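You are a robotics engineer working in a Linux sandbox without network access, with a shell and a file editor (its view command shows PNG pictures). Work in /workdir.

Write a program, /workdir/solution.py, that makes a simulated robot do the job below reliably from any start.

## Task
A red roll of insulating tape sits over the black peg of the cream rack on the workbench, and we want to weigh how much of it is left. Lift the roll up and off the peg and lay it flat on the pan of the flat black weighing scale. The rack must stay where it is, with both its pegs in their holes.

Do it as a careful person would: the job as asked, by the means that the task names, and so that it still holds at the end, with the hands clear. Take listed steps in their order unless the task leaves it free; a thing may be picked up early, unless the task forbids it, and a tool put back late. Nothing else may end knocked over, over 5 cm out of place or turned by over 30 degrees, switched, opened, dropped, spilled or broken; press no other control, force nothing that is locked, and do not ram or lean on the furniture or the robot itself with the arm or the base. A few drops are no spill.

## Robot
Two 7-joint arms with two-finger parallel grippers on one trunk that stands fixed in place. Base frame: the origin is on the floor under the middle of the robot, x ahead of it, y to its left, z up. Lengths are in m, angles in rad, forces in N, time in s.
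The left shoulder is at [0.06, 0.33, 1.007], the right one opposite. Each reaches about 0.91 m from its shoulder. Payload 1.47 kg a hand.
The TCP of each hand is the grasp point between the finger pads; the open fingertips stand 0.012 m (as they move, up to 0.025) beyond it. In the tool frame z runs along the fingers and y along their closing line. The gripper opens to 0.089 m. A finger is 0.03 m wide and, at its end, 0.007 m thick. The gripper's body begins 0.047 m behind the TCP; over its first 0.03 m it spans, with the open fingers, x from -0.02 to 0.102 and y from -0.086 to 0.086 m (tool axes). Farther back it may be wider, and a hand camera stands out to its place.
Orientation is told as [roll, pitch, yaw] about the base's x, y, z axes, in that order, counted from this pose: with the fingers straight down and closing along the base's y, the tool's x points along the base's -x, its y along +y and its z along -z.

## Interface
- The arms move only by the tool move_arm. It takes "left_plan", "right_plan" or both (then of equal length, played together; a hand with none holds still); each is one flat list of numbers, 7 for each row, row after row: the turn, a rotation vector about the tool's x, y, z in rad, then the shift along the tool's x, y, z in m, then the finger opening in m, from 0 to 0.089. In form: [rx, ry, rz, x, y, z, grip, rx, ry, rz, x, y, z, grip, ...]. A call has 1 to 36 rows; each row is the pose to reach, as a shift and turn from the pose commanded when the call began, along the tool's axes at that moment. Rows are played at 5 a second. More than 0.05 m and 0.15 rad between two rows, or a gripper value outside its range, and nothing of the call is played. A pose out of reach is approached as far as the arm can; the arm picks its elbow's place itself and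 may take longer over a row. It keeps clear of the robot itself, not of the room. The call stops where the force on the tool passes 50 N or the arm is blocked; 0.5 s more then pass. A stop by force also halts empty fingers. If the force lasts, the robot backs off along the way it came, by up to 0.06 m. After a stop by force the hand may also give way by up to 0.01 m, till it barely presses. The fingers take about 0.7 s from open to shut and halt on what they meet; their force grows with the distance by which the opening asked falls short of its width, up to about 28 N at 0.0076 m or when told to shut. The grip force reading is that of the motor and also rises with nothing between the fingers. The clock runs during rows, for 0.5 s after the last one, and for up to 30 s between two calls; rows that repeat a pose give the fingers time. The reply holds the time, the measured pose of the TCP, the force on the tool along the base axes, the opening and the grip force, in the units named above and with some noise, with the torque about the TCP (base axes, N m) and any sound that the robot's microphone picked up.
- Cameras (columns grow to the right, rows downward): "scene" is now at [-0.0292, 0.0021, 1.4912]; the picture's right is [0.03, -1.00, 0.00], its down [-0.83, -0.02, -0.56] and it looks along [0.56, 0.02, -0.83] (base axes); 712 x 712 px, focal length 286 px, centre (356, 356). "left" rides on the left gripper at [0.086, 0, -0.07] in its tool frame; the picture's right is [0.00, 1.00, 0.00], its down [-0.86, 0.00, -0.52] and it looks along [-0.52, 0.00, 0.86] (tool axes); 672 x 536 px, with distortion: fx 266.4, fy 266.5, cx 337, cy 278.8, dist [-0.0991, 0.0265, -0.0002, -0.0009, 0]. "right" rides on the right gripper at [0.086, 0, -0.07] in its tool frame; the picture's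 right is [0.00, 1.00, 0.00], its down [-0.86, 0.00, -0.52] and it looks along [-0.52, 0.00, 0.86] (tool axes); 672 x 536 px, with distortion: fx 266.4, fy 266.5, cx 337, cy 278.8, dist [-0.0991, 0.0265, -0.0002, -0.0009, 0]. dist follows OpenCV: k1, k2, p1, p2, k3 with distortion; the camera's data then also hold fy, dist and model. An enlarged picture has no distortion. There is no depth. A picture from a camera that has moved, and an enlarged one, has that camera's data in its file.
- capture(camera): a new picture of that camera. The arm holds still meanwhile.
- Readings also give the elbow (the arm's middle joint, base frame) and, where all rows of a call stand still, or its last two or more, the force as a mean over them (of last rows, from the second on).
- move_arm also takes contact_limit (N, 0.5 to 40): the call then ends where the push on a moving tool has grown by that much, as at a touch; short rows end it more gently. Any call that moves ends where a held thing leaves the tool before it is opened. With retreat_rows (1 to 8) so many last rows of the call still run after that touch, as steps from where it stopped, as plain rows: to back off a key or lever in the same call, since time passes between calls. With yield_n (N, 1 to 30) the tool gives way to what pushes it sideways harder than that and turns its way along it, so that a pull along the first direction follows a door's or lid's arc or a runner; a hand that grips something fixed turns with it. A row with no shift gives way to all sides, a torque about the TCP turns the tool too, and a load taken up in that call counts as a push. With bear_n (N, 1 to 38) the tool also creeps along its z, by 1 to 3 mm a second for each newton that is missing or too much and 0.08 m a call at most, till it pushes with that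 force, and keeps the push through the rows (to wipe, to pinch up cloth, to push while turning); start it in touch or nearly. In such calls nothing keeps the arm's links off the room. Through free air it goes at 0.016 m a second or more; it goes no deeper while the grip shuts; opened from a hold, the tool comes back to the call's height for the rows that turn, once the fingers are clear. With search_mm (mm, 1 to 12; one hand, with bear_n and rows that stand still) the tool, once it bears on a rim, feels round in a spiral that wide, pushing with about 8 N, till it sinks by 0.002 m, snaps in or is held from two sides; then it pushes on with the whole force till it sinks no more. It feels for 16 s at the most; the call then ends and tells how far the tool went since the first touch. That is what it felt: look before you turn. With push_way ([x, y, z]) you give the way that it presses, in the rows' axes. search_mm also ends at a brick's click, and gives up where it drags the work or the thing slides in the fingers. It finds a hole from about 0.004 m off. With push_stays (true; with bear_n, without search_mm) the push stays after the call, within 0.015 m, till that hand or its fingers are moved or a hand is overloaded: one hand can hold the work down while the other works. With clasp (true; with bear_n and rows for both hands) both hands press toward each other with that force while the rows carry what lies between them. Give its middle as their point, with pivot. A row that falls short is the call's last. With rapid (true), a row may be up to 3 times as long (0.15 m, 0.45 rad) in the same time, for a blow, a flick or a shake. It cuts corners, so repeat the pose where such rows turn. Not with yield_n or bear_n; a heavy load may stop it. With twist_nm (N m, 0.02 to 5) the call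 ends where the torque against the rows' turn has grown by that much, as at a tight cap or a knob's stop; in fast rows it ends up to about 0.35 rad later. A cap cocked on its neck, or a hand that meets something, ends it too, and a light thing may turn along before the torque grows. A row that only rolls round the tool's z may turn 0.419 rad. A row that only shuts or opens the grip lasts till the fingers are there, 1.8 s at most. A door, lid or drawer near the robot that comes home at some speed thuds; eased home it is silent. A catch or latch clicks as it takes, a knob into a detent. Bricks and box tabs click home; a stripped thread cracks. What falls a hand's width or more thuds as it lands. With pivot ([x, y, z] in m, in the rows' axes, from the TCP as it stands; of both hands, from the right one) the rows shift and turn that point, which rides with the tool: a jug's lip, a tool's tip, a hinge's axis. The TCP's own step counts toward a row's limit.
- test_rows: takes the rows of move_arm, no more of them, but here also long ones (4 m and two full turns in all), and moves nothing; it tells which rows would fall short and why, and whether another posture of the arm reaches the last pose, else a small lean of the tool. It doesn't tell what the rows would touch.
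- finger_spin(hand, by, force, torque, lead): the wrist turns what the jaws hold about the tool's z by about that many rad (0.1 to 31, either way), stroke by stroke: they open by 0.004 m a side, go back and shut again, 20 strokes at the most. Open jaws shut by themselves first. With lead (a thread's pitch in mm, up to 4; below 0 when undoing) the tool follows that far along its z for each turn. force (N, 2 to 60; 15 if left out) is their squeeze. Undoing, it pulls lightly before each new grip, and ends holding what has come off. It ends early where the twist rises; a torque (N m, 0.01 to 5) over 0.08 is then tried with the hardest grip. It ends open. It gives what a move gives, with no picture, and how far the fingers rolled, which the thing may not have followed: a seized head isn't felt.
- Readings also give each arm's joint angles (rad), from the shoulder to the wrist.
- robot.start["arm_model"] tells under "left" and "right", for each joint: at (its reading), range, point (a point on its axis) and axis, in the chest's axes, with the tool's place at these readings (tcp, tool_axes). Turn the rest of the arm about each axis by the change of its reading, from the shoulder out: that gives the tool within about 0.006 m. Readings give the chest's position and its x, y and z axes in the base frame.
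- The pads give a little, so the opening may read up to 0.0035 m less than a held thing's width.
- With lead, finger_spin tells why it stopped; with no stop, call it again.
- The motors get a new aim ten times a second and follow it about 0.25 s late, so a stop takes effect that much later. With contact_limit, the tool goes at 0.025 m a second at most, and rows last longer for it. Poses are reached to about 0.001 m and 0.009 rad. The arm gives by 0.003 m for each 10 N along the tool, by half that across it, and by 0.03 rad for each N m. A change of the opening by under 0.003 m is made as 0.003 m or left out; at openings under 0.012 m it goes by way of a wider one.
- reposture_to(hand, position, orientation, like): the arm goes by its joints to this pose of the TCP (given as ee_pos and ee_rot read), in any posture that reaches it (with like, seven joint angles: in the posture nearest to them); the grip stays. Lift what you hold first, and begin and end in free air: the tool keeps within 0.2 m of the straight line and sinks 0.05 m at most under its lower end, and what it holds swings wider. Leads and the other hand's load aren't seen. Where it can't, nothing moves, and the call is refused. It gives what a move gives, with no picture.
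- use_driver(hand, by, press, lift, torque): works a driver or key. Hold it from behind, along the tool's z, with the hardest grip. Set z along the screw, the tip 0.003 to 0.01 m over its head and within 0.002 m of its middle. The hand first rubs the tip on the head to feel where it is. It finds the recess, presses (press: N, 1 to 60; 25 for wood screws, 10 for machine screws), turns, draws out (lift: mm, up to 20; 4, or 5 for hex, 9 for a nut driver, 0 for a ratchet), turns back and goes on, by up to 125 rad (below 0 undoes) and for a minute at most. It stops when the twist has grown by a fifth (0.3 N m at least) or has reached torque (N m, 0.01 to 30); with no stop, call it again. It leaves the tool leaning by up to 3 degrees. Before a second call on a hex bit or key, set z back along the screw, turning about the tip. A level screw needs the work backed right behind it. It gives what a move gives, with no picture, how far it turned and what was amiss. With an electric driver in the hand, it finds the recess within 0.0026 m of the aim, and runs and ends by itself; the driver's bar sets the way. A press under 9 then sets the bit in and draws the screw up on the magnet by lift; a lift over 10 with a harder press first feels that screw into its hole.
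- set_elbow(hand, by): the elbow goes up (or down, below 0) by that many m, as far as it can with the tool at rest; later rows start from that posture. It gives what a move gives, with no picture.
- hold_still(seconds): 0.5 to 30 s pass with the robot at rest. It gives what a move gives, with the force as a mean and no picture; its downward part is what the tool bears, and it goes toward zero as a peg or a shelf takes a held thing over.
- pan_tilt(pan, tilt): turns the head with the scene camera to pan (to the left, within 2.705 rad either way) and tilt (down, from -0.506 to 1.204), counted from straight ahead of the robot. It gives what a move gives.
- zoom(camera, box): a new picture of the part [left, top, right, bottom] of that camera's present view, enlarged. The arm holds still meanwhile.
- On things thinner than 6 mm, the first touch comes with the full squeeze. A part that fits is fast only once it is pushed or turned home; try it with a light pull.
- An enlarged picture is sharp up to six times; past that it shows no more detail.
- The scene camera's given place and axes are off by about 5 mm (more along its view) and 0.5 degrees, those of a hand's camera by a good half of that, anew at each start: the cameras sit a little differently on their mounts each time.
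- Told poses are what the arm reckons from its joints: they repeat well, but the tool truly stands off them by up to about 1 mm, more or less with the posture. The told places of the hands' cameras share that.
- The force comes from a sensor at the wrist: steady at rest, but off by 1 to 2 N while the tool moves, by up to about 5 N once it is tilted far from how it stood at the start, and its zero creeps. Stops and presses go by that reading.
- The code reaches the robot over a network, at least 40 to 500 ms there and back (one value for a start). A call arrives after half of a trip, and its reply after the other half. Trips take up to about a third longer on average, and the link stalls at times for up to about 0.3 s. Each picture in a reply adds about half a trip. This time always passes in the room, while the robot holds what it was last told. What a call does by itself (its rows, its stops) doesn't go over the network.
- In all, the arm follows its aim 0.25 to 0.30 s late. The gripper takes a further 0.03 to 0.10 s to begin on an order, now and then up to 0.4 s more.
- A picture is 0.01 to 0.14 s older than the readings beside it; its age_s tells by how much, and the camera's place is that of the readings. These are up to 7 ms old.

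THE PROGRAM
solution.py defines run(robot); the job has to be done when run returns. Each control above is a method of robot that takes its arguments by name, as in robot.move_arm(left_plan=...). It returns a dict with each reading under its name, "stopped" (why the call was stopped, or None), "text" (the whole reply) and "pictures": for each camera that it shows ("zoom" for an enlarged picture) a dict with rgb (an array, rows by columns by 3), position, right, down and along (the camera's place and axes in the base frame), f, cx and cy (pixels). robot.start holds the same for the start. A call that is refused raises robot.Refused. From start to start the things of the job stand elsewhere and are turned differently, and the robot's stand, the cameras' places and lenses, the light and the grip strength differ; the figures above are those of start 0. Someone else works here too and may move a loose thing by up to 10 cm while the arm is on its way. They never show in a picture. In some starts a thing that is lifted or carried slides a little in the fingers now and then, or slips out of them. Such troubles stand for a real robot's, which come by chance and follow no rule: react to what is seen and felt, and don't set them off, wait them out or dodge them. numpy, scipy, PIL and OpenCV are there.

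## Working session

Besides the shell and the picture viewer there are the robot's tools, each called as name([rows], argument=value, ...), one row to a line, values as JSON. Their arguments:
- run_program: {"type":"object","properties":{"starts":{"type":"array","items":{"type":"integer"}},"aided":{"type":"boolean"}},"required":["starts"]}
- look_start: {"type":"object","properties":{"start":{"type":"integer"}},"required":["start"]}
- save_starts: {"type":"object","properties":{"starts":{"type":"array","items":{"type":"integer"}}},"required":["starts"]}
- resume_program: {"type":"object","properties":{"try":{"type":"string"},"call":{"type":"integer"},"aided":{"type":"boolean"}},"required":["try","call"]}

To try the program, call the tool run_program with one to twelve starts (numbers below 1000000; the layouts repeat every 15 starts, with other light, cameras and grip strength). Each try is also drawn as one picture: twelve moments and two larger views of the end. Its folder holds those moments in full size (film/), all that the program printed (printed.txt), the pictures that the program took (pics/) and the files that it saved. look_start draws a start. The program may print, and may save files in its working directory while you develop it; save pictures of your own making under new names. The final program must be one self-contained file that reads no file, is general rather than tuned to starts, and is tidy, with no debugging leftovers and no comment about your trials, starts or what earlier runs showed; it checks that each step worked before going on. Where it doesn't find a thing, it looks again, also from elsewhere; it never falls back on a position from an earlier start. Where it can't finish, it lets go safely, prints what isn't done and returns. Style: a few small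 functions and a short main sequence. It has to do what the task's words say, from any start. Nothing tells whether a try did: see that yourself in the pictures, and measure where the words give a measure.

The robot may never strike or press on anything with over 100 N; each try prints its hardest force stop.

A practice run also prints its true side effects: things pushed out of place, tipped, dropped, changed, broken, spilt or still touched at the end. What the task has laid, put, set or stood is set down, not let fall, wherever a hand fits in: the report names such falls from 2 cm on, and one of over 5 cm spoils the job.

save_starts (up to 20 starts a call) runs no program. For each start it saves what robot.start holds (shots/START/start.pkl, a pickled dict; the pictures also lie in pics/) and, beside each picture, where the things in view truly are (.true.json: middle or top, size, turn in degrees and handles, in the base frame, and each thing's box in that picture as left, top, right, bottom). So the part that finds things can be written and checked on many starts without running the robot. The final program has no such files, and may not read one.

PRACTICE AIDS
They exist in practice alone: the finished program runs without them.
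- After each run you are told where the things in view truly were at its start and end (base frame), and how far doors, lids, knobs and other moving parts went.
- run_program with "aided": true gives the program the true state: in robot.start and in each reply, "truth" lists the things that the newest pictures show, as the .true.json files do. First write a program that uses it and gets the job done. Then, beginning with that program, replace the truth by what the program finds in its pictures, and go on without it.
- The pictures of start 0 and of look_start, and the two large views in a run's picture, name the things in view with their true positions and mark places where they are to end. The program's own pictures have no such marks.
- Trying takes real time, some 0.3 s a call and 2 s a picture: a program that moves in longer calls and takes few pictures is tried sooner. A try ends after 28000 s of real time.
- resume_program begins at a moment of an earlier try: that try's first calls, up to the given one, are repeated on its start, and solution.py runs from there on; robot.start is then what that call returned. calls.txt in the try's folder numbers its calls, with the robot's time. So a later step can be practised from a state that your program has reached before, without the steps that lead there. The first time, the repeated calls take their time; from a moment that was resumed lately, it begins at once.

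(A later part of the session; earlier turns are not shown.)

```bash
cd /workdir; ls runs/*/ runs/*/pics; cut -c1-520 runs/002_start14/printed.txt | head -120
```

```text
runs/002_start14/:
calls.txt
film
film.png
pics
printed.txt
solution.py

runs/002_start14/pics:
000_left.json
000_left.png
000_right.json
000_right.png
000_scene.json
000_scene.png
004_scene.json
004_scene.png
005_zoom.json
005_zoom.png
061_right.json
061_right.png
062_zoom.json
062_zoom.png
063_scene.json
063_scene.png
[{'name': 'insulating tape roll', 'centre': [0.813, -0.13, 0.831], 'size': [0.063, 0.066, 0.019], 'yaw': -90.0, 'tilt': 0, 'foot_top_z': [0.822, 0.841]}, {'name': 'bench scale pan', 'top': [0.861, 0.11, 0.818], 'size': [0.146, 0.14], 'yaw': -90.0}]
left go [0.35 0.45 1.1 ] -> [0.3503, 0.4503, 1.0993] [-0.003, -0.002, 0.0] None [0.2, 0.0, 0.0] 0.0889 [0.871, -0.915, -0.726, 2.117, -0.562, 1.759, -2.887] 2.7 []
time: 2.7
left_ee_pos: [0.3503, 0.4503, 1.0993]
left_ee_rot: [-0.003, -0.002, 0.0]
left_wrist_force: [0.2, 0.0, 0.0]
left_moment: [0.0, 0.02, 0.0]
left_finger_gap: 0.0889
left_gripper_force: 0.0
left_joint angles: [0.871, -0.915, -0.726, 2.117, -0.562, 1.759, -2.887]
left_elbow: [-0.048, 0.5121, 1.217]
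right_ee_pos: [0.3505, -0.1747, 1.1097]
right_ee_rot: [0.002, 0.0, -0.002]
right_wrist_force: [-0.1, 0.2, -0.2]
right_moment: [-0.04, -0.01, 0.0]
right_finger_gap: 0.0889
right_gripper_force: 0.1
right_joint angles: [1.105, -0.559, -0.431, 2.087, -0.222, 1.569, -2.407]
right_elbow: [0.028, -0.4429, 1.2809]
left joints allow a turn about the tool's z of: [1.047, -6.283]
chest position: [0.0001, 0.0, 1.007]
chest axes: [[1.0, 0.0, 0.0], [0.0, 1.0, 0.0], [0.0, 0.0, 1.0]]
head pan, tilt: [0.103, 0.539]
dict_keys(['stopped', 'text', 'time', 'left_ee_pos', 'left_ee_rot', 'left_wrist_force', 'left_moment', 'left_finger_gap', 'left_gripper_force', 'left_joint angles', 'left_elbow', 'right_ee_pos', 'right_ee_rot', 'right_wrist_force', 'right_moment', 'right_finger_gap', 'right_gripper_force', 'right_joint angles', 'right_elbow', "left joints allow a turn about the tool's z of", 'chest position', 'chest axes', 'head pan, tilt', 'truth', 'pictures'])
right go [ 0.4 -0.4  1.1] -> [0.3999, -0.3998, 1.1001] [-0.004, 0.004, -1.4] None [-0.1, 0.7, 0.0] 0.0889 [0.592, -0.548, -0.574, 2.066, -0.283, 1.553, -1.649] 5.8 []
taken
3.56 times; it has an f, cx and cy of its own {'zoom': {'position': array([-0.0094,  0.0095,  1.5284]), 'right': array([ 0.1024, -0.9947,  0.    ]), 'down': array([-0.5113, -0.0526, -0.8578]), 'along': array([ 0.8533,  0.0878, -0.514 ]), 'f': 1096.8, 'cx': 270.6, 'cy': 92.6, 'age_s': 0.117, 'rgb': (712, 712, 3)}}
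right go [ 0.55 -0.2   1.  ] -> [0.5507, -0.2007, 1.0005] [0.007, -0.002, -2.845] None [-0.2, -0.1, -0.4] 0.0889 [0.579, 0.113, -0.335, 1.815, 0.031, 1.22, -0.063] 10.0 []
[0.813, -0.13, 0.845] 10 right hand would fall short: row 9 (row 9: the arm is stretched; short by 0.023 m and 0.017 rad; no clear posture reaches the last pose from here; it does with the tool turned by [0.454, -0.262, 0.07] rad about the base axes) ['stopped', 'text', 'right hand would fall short', 'truth', 'pictures']
[0.813, -0.13, 0.845] 20 every row is in reach ['stopped', 'text', 'every row is in reach', 'truth', 'pictures']
[0.813, -0.13, 0.845] 30 every row is in reach ['stopped', 'text', 'every row is in reach', 'truth', 'pictures']
[0.813, -0.13, 0.845] 45 every row is in reach ['stopped', 'text', 'every row is in reach', 'truth', 'pictures']
[0.813, -0.13, 0.845] 60 every row is in reach ['stopped', 'text', 'every row is in reach', 'truth', 'pictures']
[0.861, 0.11, 0.84] 10 right hand would fall short: row 9, 10, 11, 12, 13, 14 (row 9: the arm is stretched; short by 0.034 m and 0.017 rad; no clear posture reaches the last pose from here) ['stopped', 'text', 'right hand would fall short', 'truth', 'pictures']
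[0.861, 0.11, 0.84] 20 right hand would fall short: row 10, 11, 12, 13, 14 (row 10: the arm is stretched; short by 0.027 m and 0.017 rad; no clear posture reaches the last pose from here) ['stopped', 'text', 'right hand would fall short', 'truth', 'pictures']
[0.861, 0.11, 0.84] 30 right hand would fall short: row 11, 12, 13, 14 (row 11: the arm is stretched; short by 0.015 m and 0.017 rad; no clear posture reaches the last pose from here) ['stopped', 'text', 'right hand would fall short', 'truth', 'pictures']
[0.861, 0.11, 0.84] 45 right hand would fall short: row 13, 14 (row 13: the arm is stretched; short by 0.02 m and 0.035 rad; no clear posture reaches the last pose from here) ['stopped', 'text', 'right hand would fall short', 'truth', 'pictures']
[0.861, 0.11, 0.84] 60 right hand would fall short: row 14 (row 14: the arm is stretched; short by 0.025 m and 0.052 rad; no clear posture reaches the last pose from here) ['stopped', 'text', 'right hand would fall short', 'truth', 'pictures']
[0.83, 0.08, 0.84] 10 right hand would fall short: row 9, 10, 11, 12, 13 (row 9: the arm is stretched; short by 0.018 m and 0.017 rad; no clear posture reaches the last pose from here) ['stopped', 'text', 'right hand would fall short', 'truth', 'pictures']
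[0.83, 0.08, 0.84] 20 right hand would fall short: row 10, 11, 12, 13 (row 10: the arm is stretched; short by 0.005 m and 0.0 rad; no clear posture reaches the last pose from here) ['stopped', 'text', 'right hand would fall short', 'truth', 'pictures']
[0.83, 0.08, 0.84] 30 right hand would fall short: row 12, 13 (row 12: the arm is stretched; short by 0.02 m and 0.017 rad; no clear posture reaches the last pose from here) ['stopped', 'text', 'right hand would fall short', 'truth', 'pictures']
[0.83, 0.08, 0.84] 45 every row is in reach ['stopped', 'text', 'every row is in reach', 'truth', 'pictures']
[0.83, 0.08, 0.84] 60 every row is in reach ['stopped', 'text', 'every row is in reach', 'truth', 'pictures']
right go [ 0.62 -0.1   0.84] -> [0.6211, -0.099, 0.8402] [-0.003, 0.007, -2.74] None [-0.2, 0.5, 0.1] 0.0889 [0.609, 0.602, -0.272, 1.604, 0.19, 0.955, -0.129] 16.8 []
right go [ 0.62 -0.1   0.8 ] -> [0.6195, -0.0992, 0.813] [0.003, 0.004, -2.739] stopped in row 12 (right hand): the force on the tool changed by as much as was asked; the commanded pose now lies on the row's line, as far along as the tool got [0.2, -0.5, 0.5] 0.0889 [0.606, 0.639, -0.262, 1.627, 0.194, 0.899, -0.129] 20.0 []
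time: 20.0
left_ee_pos: [0.3502, 0.4493, 1.0993]
left_ee_rot: [0.0, 0.0, 0.0]
left_wrist_force: [0.0, 0.1, 0.2]
left_moment: [0.0, 0.0, 0.0]
left_finger_gap: 0.0889
left_gripper_force: 0.0
left_joint angles: [0.869, -0.913, -0.724, 2.119, -0.562, 1.759, -2.885]
left_elbow: [-0.047, 0.511, 1.217]
right_ee_pos: [0.6195, -0.0992, 0.813]
right_ee_rot: [0.003, 0.004, -2.739]
right_wrist_force: [0.2, -0.5, 0.5]
right_moment: [0.03, 0.07, 0.01]
right_finger_gap: 0.0889
right_gripper_force: 0.1
right_joint angles: [0.606, 0.639, -0.262, 1.627, 0.194, 0.899, -0.129]
right_elbow: [0.2449, -0.219, 1.212]
right joints allow a turn about the tool's z of: [3.491, -3.491]
chest position: [0.0001, 0.0, 1.007]
chest axes: [[1.0, 0.0, 0.0], [0.0, 1.0, 0.0], [0.0, 0.0, 1.0]]
head pan, tilt: [0.103, 0.539]
stopped in row 12 (right hand): the force on the tool changed by as much as was asked; the commanded pose now lies on the row's line, as far along as the tool got
TOUCH 0 0.089 0.0129999999999999 [0.2, -0.5, 0.5]
right go [ 0.62 -0.1   0.84] -> [0.6203, -0.0999, 0.8401] [0.0, -0.004, -2.74] None [-0.2, 0.1, -0.4] 0.0889 [0.604, 0.604, -0.265, 1.597, 0.182, 0.969, -0.122] 21.2 []
right go [ 0.62 -0.1   0.84] -> [0.6202, -0.1007, 0.84] [0.0, -0.004, -2.74] None [-0.2, -0.1, -0.2] 0.0749 [0.602, 0.604, -0.265, 1.597, 0.182, 0.969, -0.124] 22.8 []
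right go [ 0.62 -0.1   0.8 ] -> [0.6202, -0.1005, 0.818] [-0.001, 0.0, -2.744] stopped in row 10 (right hand): the force on the tool changed by as much as was asked; the commanded pose now lies on the row's line, as far along as the tool got [-0.3, 0.0, 0.6] 0.0752 [0.595, 0.634, -0.255, 1.616, 0.19, 0.916, -0.126] 25.7 []
TOUCH 0 0.075 0.017999999999999905 [-0.3, 0.0, 0.6]
right go [ 0.62 -0.1   0.84] -> [0.6199, -0.0986, 0.84] [-0.001, 0.0, -2.744] None [0.0, 0.5, -0.3] 0.0749 [0.599, 0.6, -0.258, 1.6, 0.18, 0.962, -0.117] 26.9 []
right go [ 0.62 -0.1   0.84] -> [0.6201, -0.1008, 0.8399] [-0.001, 0.0, -2.744] None [0.3, 0.0, -0.3] 0.0619 [0.597, 0.6, -0.258, 1.602, 0.18, 0.962, -0.12] 28.4 []
right go [ 0.62 -0.1   0.8 ] -> [0.6205, -0.1001, 0.8212] [0.0, 0.002, -2.738] stopped in row 8 (right hand): the force on the tool changed by as much as was asked; the commanded pose now lies on the row's line, as far along as the tool got [-0.1, 0.1, 0.4] 0.0619 [0.592, 0.627, -0.25, 1.616, 0.185, 0.92, -0.127] 30.9 []
TOUCH 0 0.062 0.021199999999999997 [-0.1, 0.1, 0.4]
right go [ 0.62 -0.1   0.84] -> [0.619, -0.1002, 0.8397] [0.0, 0.002, -2.738] None [-0.1, 0.1, -0.1] 0.0619 [0.595, 0.595, -0.253, 1.611, 0.175, 0.955, -0.12] 32.0 []
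right go [ 0.62 -0.1   0.84] -> [0.6201, -0.0997, 0.8404] [-0.003, 0.346, -2.748] None [-0.2, 0.2, -0.2] 0.0889 [0.613, 0.429, -0.225, 2.0, 0.232, 0.384, -0.171] 33.4 []
right go [ 0.62 -0.1   0.8 ] -> [0.6204, -0.1004, 0.8173] [-0.002, 0.353, -2.747] stopped in row 10 (right hand): the force on the tool changed by as much as was asked; the commanded pose now lies on the row's line, as far along as the tool got [-0.3, -0.2, 0.1] 0.0889 [0.593, 0.473, -0.199, 2.012, 0.253, 0.321, -0.19] 36.2 []
TOUCH 20 0.089 0.017299999999999982 [-0.3, -0.2, 0.1]
right go [ 0.62 -0.1   0.84] -> [0.6199, -0.1002, 0.84] [0.005, 0.347, -2.737] None [0.3, -0.5, -0.1] 0.0889 [0.613, 0.428, -0.225, 2.005, 0.22, 0.377, -0.171] 37.3 []
right go [ 0.62 -0.1   0.84] -> [0.62, -0.0999, 0.8392] [0.005, 0.347, -2.737] None [-0.2, 0.1, 0.0] 0.0749 [0.611, 0.429, -0.223, 2.004, 0.222, 0.377, -0.171] 38.3 []
right go [ 0.62 -0.1   0.8 ] -> [0.6205, -0.0999, 0.8219] [-0.004, 0.349, -2.74] stopped in row 8 (right hand): the force on the tool changed by as much as was asked; the commanded pose now lies on the row's line, as far along as the tool got [-0.5, 0.1, 0.9] 0.0752 [0.586, 0.464, -0.195, 2.007, 0.248, 0.339, -0.194] 40.8 []
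TOUCH 20 0.075 0.02189999999999992 [-0.5, 0.1, 0.9]
right go [ 0.62 -0.1   0.84] -> [0.6195, -0.0993, 0.8405] [0.003, 0.349, -2.744] None [0.0, -0.1, -0.2] 0.0749 [0.613, 0.426, -0.223, 2.007, 0.215, 0.375, -0.159] 41.9 []
right go [ 0.62 -0.1   0.84] -> [0.6198, -0.1004, 0.8393] [-0.004, 0.352, -2.746] None [-0.1, -0.1, -0.4] 0.0619 [0.6, 0.426, -0.211, 2.011, 0.229, 0.37, -0.175] 43.5 []
right go [ 0.62 -0.1   0.8 ] -> [0.6199, -0.1004, 0.8251] [-0.004, 0.351, -2.746] stopped in row 7 (right hand): the force on the tool changed by as much as was asked; the commanded pose now lies on the row's line, as far along as the tool got [-0.4, 0.1, 0.5] 0.0619 [0.59, 0.456, -0.197, 2.012, 0.241, 0.339, -0.183] 45.7 []
TOUCH 20 0.062 0.0250999999999999 [-0.4, 0.1, 0.5]
right go [ 0.62 -0.1   0.84] -> [0.6201, -0.1002, 0.8401] [0.005, 0.349, -2.733] None [0.1, 0.2, 0.1] 0.0619 [0.604, 0.428, -0.216, 2.005, 0.215, 0.375, -0.171] 46.7 []
right go [ 0.62 -0.1   0.84] -> [0.6203, -0.0993, 0.8405] [-0.002, 0.779, -2.746] None [-0.4, -0.1, 0.1] 0.0889 [0.197, 0.461, 0.269, 2.283, 0.307, -0.387, -0.339] 48.4 []
right go [ 0.62 -0.1   0.8 ] -> [0.6202, -0.0994, 0.82] [0.0, 0.784, -2.744] stopped in row 9 (right hand): the force on the tool changed by as much as was asked; the commanded pose now lies on the row's line, as far along as the tool got [-0.2, 0.2, 0.2] 0.0889 [0.183, 0.527, 0.281, 2.276, 0.278, -0.449, -0.33] 51.0 []
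TOUCH 45 0.089 0.019999999999999907 [-0.2, 0.2, 0.2]
right go [ 0.62 -0.1   0.84] -> [0.6192, -0.1004, 0.8394] [0.0, 0.784, -2.744] None [-0.4, 0.1, 0.1] 0.0889 [0.188, 0.464, 0.274, 2.29, 0.293, -0.403, -0.33] 52.0 []
right go [ 0.62 -0.1   0.84] -> [0.6206, -0.0999, 0.8408] [0.002, 0.784, -2.735] None [-0.2, 0.0, 0.1] 0.0749 [0.176, 0.464, 0.283, 2.286, 0.278, -0.396, -0.33] 53.6 []
right go [ 0.62 -0.1   0.8 ] -> [0.6205, -0.0999, 0.8235] [0.0, 0.784, -2.735] stopped in row 8 (right hand): the force on the tool changed by as much as was asked; the commanded pose now lies on the row's line, as far along as the tool got [-0.7, -0.1, 0.3] 0.0749 [0.169, 0.517, 0.288, 2.279, 0.26, -0.438, -0.326] 56.1 []
TOUCH 45 0.075 0.023499999999999965 [-0.7, -0.1, 0.3]
right go [ 0.62 -0.1   0.84] -> [0.6194, -0.0998, 0.8394] [0.004, 0.792, -2.74] None [-0.2, -0.4, -0.3] 0.0749 [0.19, 0.469, 0.274, 2.292, 0.288, -0.419, -0.326] 57.1 []
right go [ 0.62 -0.1   0.84] -> [0.6202, -0.0999, 0.8407] [0.0, 0.784, -2.744] None [-0.3, -0.1, -0.2] 0.0619 [0.194, 0.463, 0.271, 2.286, 0.291, -0.398, -0.328] 58.7 []
right go [ 0.62 -0.1   0.8 ] -> [0.6202, -0.0999, 0.8257] [0.0, 0.784, -2.744] stopped in row 7 (right hand): the force on the tool changed by as much as was asked; the commanded pose now lies on the row's line, as far along as the tool got [-0.3, -0.2, 0.5] 0.0619 [0.187, 0.508, 0.276, 2.279, 0.276, -0.435, -0.325] 61.0 []
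TOUCH 45 0.062 0.025699999999999945 [-0.3, -0.2, 0.5]
right go [ 0.62 -0.1   0.84] -> [0.6196, -0.1011, 0.8398] [0.001, 0.784, -2.744] None [0.1, -0.8, -0.1] 0.0619 [0.19, 0.463, 0.271, 2.292, 0.286, -0.401, -0.325] 62.0 []
right go [ 0.65 -0.17  0.95] -> [0.6503, -0.1695, 0.95] [-0.003, 0.527, -2.643] None [-0.2, 0.1, -0.1] 0.0889 [-0.066, 0.215, 0.326, 2.046, 0.176, 0.387, -0.41] 64.5 []
right go [ 0.78 -0.15  0.93] -> [0.7798, -0.1498, 0.9309] [-0.003, 0.527, -2.643] None [-0.3, -0.2, -0.1] 0.0889 [0.042, 0.665, 0.234, 1.428, 0.023, 0.557, -0.325] 66.9 []
2.15 times; it has an f, cx and cy of its own {'zoom': {'position': array([ 0.8145, -0.1316,  1.0339]), 'right': array([ 0.4792, -0.8777, -0.0031]), 'down': array([-0.8776, -0.4792,  0.0165]), 'along': array([-0.016 , -0.0052, -0.9999]), 'f': 572.9, 'cx': 328.4, 'cy': 289.0, 'age_s': 0.111, 'rgb': (538, 672, 3)}}
```

View /workdir/runs/002_start14/film.png

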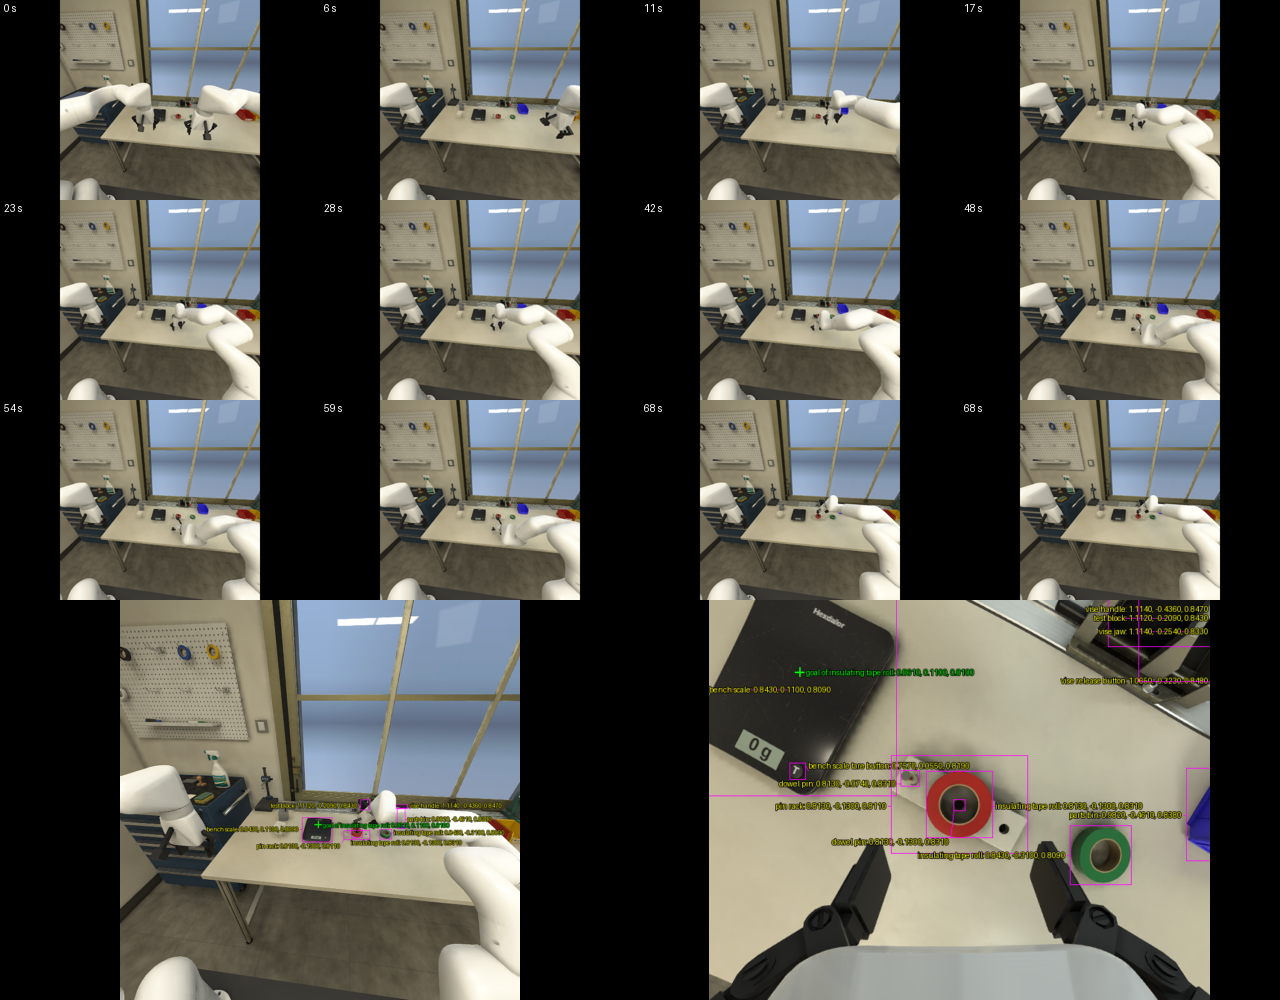

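```bash
cd /workdir; python3 -c "
from PIL import Image
d='runs/002_start14/pics/'
M=Image.new('RGB',(712+672,712+1))
M.paste(Image.open(d+'005_zoom.png'),(0,0));M.paste(Image.open(d+'062_zoom.png'),(712,0));M.save('pics/a.png')"; cat runs/002_start14/pics/06*.json; head -8 runs/002_start14/calls.txt | cut -c1-200
```

```text
{"position": [0.8145, -0.1316, 1.034], "right": [0.4792, -0.8777, -0.0031], "down": [-0.8776, -0.4792, 0.0164], "along": [-0.0159, -0.0052, -0.9999], "f": 266.4, "cx": 337.0, "cy": 278.8, "fy": 266.5, "dist": [-0.0991, 0.0265, -0.0002, -0.0009, 0], "model": "radial", "age_s": 0.093}{"position": [0.8145, -0.1316, 1.0339], "right": [0.4792, -0.8777, -0.0031], "down": [-0.8776, -0.4792, 0.0165], "along": [-0.016, -0.0052, -0.9999], "f": 572.9, "cx": 328.4, "cy": 289.0, "age_s": 0.111}{"position": [-0.0094, 0.0095, 1.5284], "right": [0.1024, -0.9947, 0.0], "down": [-0.5113, -0.0526, -0.8578], "along": [0.8533, 0.0878, -0.514], "f": 308.1, "cx": 356.0, "cy": 356.0, "age_s": 0.09}1 2.7 s move_arm
2 5.8 s move_arm
3 6.1 s capture
4 6.6 s zoom
5 10.0 s move_arm
6 10.3 s test_rows
7 10.7 s test_rows
8 10.9 s test_rows
```

View /workdir/pics/a.png

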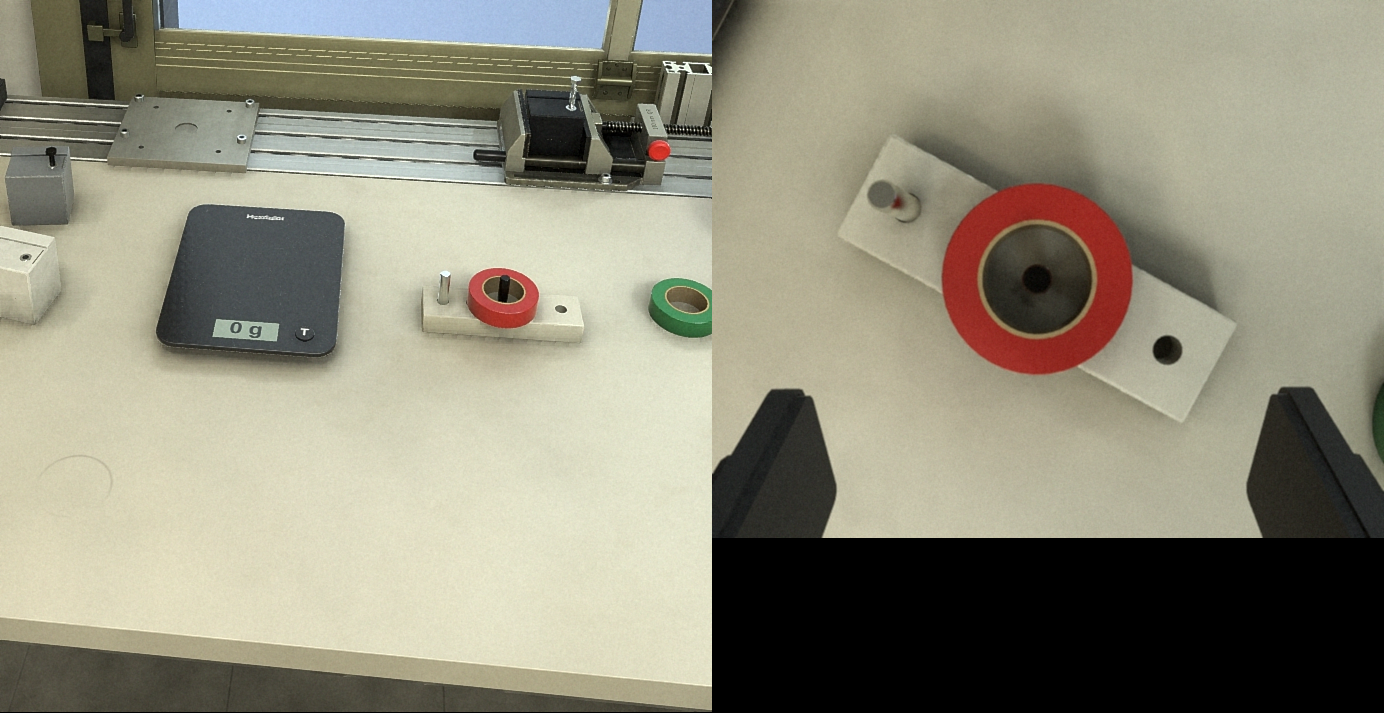

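```bash
cd /workdir; cat > aided.py <<'E'
import pickle
import numpy as np
from scipy.spatial.transform import Rotation as Rot
DOWN=np.diag([-1.,1.,-1.]); UP=np.array([0,0,1.])
def axes(heading,tilt):
    return Rot.from_euler('yz',[-tilt,heading]).as_matrix()@np.diag([1.,-1,-1])
def tip(g): return np.sqrt(.055**2-(g/2-.009)**2)-.0295
def seat(t):
    up=np.array([np.sin(t),0,-np.cos(t)]); f=np.array([np.cos(t),0,np.sin(t)])
    return np.array([-.015,0,tip(.063)])+up*(.0095-.003)+f*.015*max(0.1,1-t/np.radians(55))
class Arm:
    def __init__(s,robot,name):
        s.r=robot; s.name=name; s.last=robot.start; s.grip=.089
        s.side=1 if name=='left' else -1; s.sh=np.array([.06,.33*s.side,1.007])
    @property
    def pos(s): return np.array(s.last[s.name+'_ee_pos'])
    @property
    def R(s): return Rot.from_euler('xyz',s.last[s.name+'_ee_rot']).as_matrix()@DOWN
    def go(s,p,R=None,step=.035,grip=None,**k):
        if R is None: R=s.R
        if grip is not None: s.grip=grip
        d=s.R.T@(np.array(p)-s.pos); w=Rot.from_matrix(s.R.T@R).as_rotvec()
        n=int(min(36,max(1,np.ceil(np.linalg.norm(d)/step),np.ceil(np.linalg.norm(w)/.13))))
        rows=[float(v) for i in range(1,n+1) for v in [*(w*i/n),*(d*i/n),s.grip]]
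        s.last=s.r.move_arm(**{s.name+'_plan':rows},**k); L=s.last; h=s.name
        print(L['time'],h,np.round(p,3),'err',np.round((s.pos-p)*1000,1),round(np.linalg.norm(Rot.from_matrix(s.R.T@R).as_rotvec()),3),L['stopped'],L[h+'_wrist_force'],L[h+'_finger_gap'],L[h+'_gripper_force'],L[h+'_joint angles'],[l for l in L['text'].split('\n') if 'sound' in l or 'hear' in l or 'micro' in l])
        return L
    def stretch(s,p,R):
        v=p-.247*R[:,2]-s.sh; a=v@R[:,2]
        return np.hypot(a,np.linalg.norm(v-a*R[:,2])-.076)
    def ok(s,p,R): return max(s.stretch(p,R),s.stretch(p+UP*.06,R))<.630
    def nat(s,p): return np.arctan2(p[1]-s.sh[1],p[0]-s.sh[0])
    def park(s): s.go(np.array([.40,.42*s.side,1.08]),axes(-s.side*1.3,0),grip=.089)
LOG=[]
def shot(tag,r):
    LOG.append((tag,list(r['pictures'].values())[0],r['truth'])); pickle.dump(LOG,open('log.pkl','wb'))
    print(tag,[(t['name'],t.get('centre',t.get('top')),t.get('yaw'),t.get('tilt')) for t in r['truth'] if 'tape' in t['name'] or 'pan' in t['name']])
    return r
def px(pic,p):
    d=p-pic['position']; return np.array([pic['cx']+pic['f']*(d@pic['right'])/(d@pic['along']),pic['cy']+pic['f']*(d@pic['down'])/(d@pic['along'])])
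def red(truth,near):
    c=[np.array(t['centre']) for t in truth if 'tape' in t['name']]
    return min(c,key=lambda q:np.linalg.norm(q-near)) if c else near
def pan(truth,old):
    c=[np.array(t['top']) for t in truth if t['name']=='bench scale pan']
    return c[0] if c else old
def run(robot):
    arms=[Arm(robot,'left'),Arm(robot,'right')]
    roll=[np.array(t['centre']) for t in robot.start['truth'] if 'tape' in t['name'] and t['centre'][2]>.825][0]
    goal=pan(robot.start['truth'],None)
    for attempt in range(4):
        for a in arms:
            if attempt==0 or a is arm: a.park()
        r=shot('scene',robot.capture(camera='scene')); roll=red(r['truth'],roll); goal=pan(r['truth'],goal)
        u=px(r['pictures']['scene'],roll)
        shot('scenezoom',robot.zoom(camera='scene',box=[int(u[0]-60),int(u[1]-60),int(u[0]+60),int(u[1]+60)]))
        if np.linalg.norm(roll-goal)<.04: print('done'); return
        plan=None
        for relay in (0,1):
            for t in np.radians([0,10,20,30,35,40,45]):
                for a in arms:
                    g=np.array([.62,0,.8]) if relay else goal-(.015 if t>.6 else 0)*np.array([np.cos(a.nat(goal)),np.sin(a.nat(goal)),0])
                    Rp=axes(a.nat(g),t)
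                    if plan or not a.ok(g+UP*.0095-Rp@seat(t),Rp): continue
                    for hd in (np.radians([90,75,60,50,45])*-a.side if roll[2]>.82 else [a.nat(roll)]):
                        if not plan and a.ok(roll-axes(hd,t)@seat(t),axes(hd,t)): plan=(a,t,hd,g,relay)
        if not plan: print('no plan'); return
        arm,t,hd,g,relay=plan; print('PLAN',arm.name,np.degrees([t,hd]),g,relay)
        R=axes(hd,t); tcp=roll-R@seat(t)
        arm.go(tcp+UP*.07-R[:,2]*.08,R); arm.go(tcp+UP*.07,R)
        r=shot('hand',robot.capture(camera=arm.name)); u=px(r['pictures'][arm.name],roll)
        shot('handzoom',robot.zoom(camera=arm.name,box=[int(u[0]-170),int(u[1]-136),int(u[0]+170),int(u[1]+136)]))
        new=red(r['truth'],roll)
        if np.linalg.norm(new-roll)>.005: print('MOVED'); roll=new; continue
        arm.go(tcp+UP*.03,R,grip=.05)
        arm.go(tcp+UP*.008,R,step=.003,contact_limit=2)
        top=arm.pos[2]-tip(.05)*np.cos(t)-.015*np.sin(t); print('TOP',top)
        arm.go(arm.pos+UP*.004,R); arm.go(arm.pos,R,grip=.089)
        arm.go(tcp,R,step=.005,contact_limit=4)
        r=shot('pre',robot.capture(camera=arm.name))
        arm.go(tcp,R,grip=.05)
        L=arm.go(tcp+UP*.048,R,step=.01)
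        r=shot('lifted',robot.capture(camera=arm.name)); roll=red(r['truth'],roll)
        if L['stopped']: print(L['text'])
        if L[arm.name+'_finger_gap']<.056:
            print('LOST'); arm.go(arm.pos+UP*.06,grip=.089); continue
        Rp=axes(arm.nat(g),t); end=g+UP*.0095-Rp@seat(t)
        L=arm.go(np.array([end[0],end[1],arm.pos[2]]),Rp,step=.02)
        r=shot('over',robot.capture(camera=arm.name)); roll=red(r['truth'],arm.pos)
        if L['stopped']: print(L['text'])
        if L[arm.name+'_finger_gap']<.056:
            print('LOST'); arm.go(arm.pos+UP*.06,grip=.089); continue
        if not relay:
            n=pan(r['truth'],goal)
            if np.linalg.norm(n-goal)>.005: print('SCALE MOVED'); end+=n-goal; goal=n; arm.go(np.array([end[0],end[1],arm.pos[2]]),Rp,step=.02)
        arm.go(end+UP*.018,Rp,step=.015)
        L=arm.go(end-UP*.008,Rp,step=.003,contact_limit=2)
        r=shot('down',robot.capture(camera=arm.name)); roll=red(r['truth'],arm.pos)
        arm.go(arm.pos,Rp,grip=.089)
        arm.go(arm.pos+UP*.06,Rp,step=.02)
        arm.go(arm.pos+UP*.04-Rp[:,2]*.05,Rp)
E
cp aided.py solution.py
```

```text
(no output)
```

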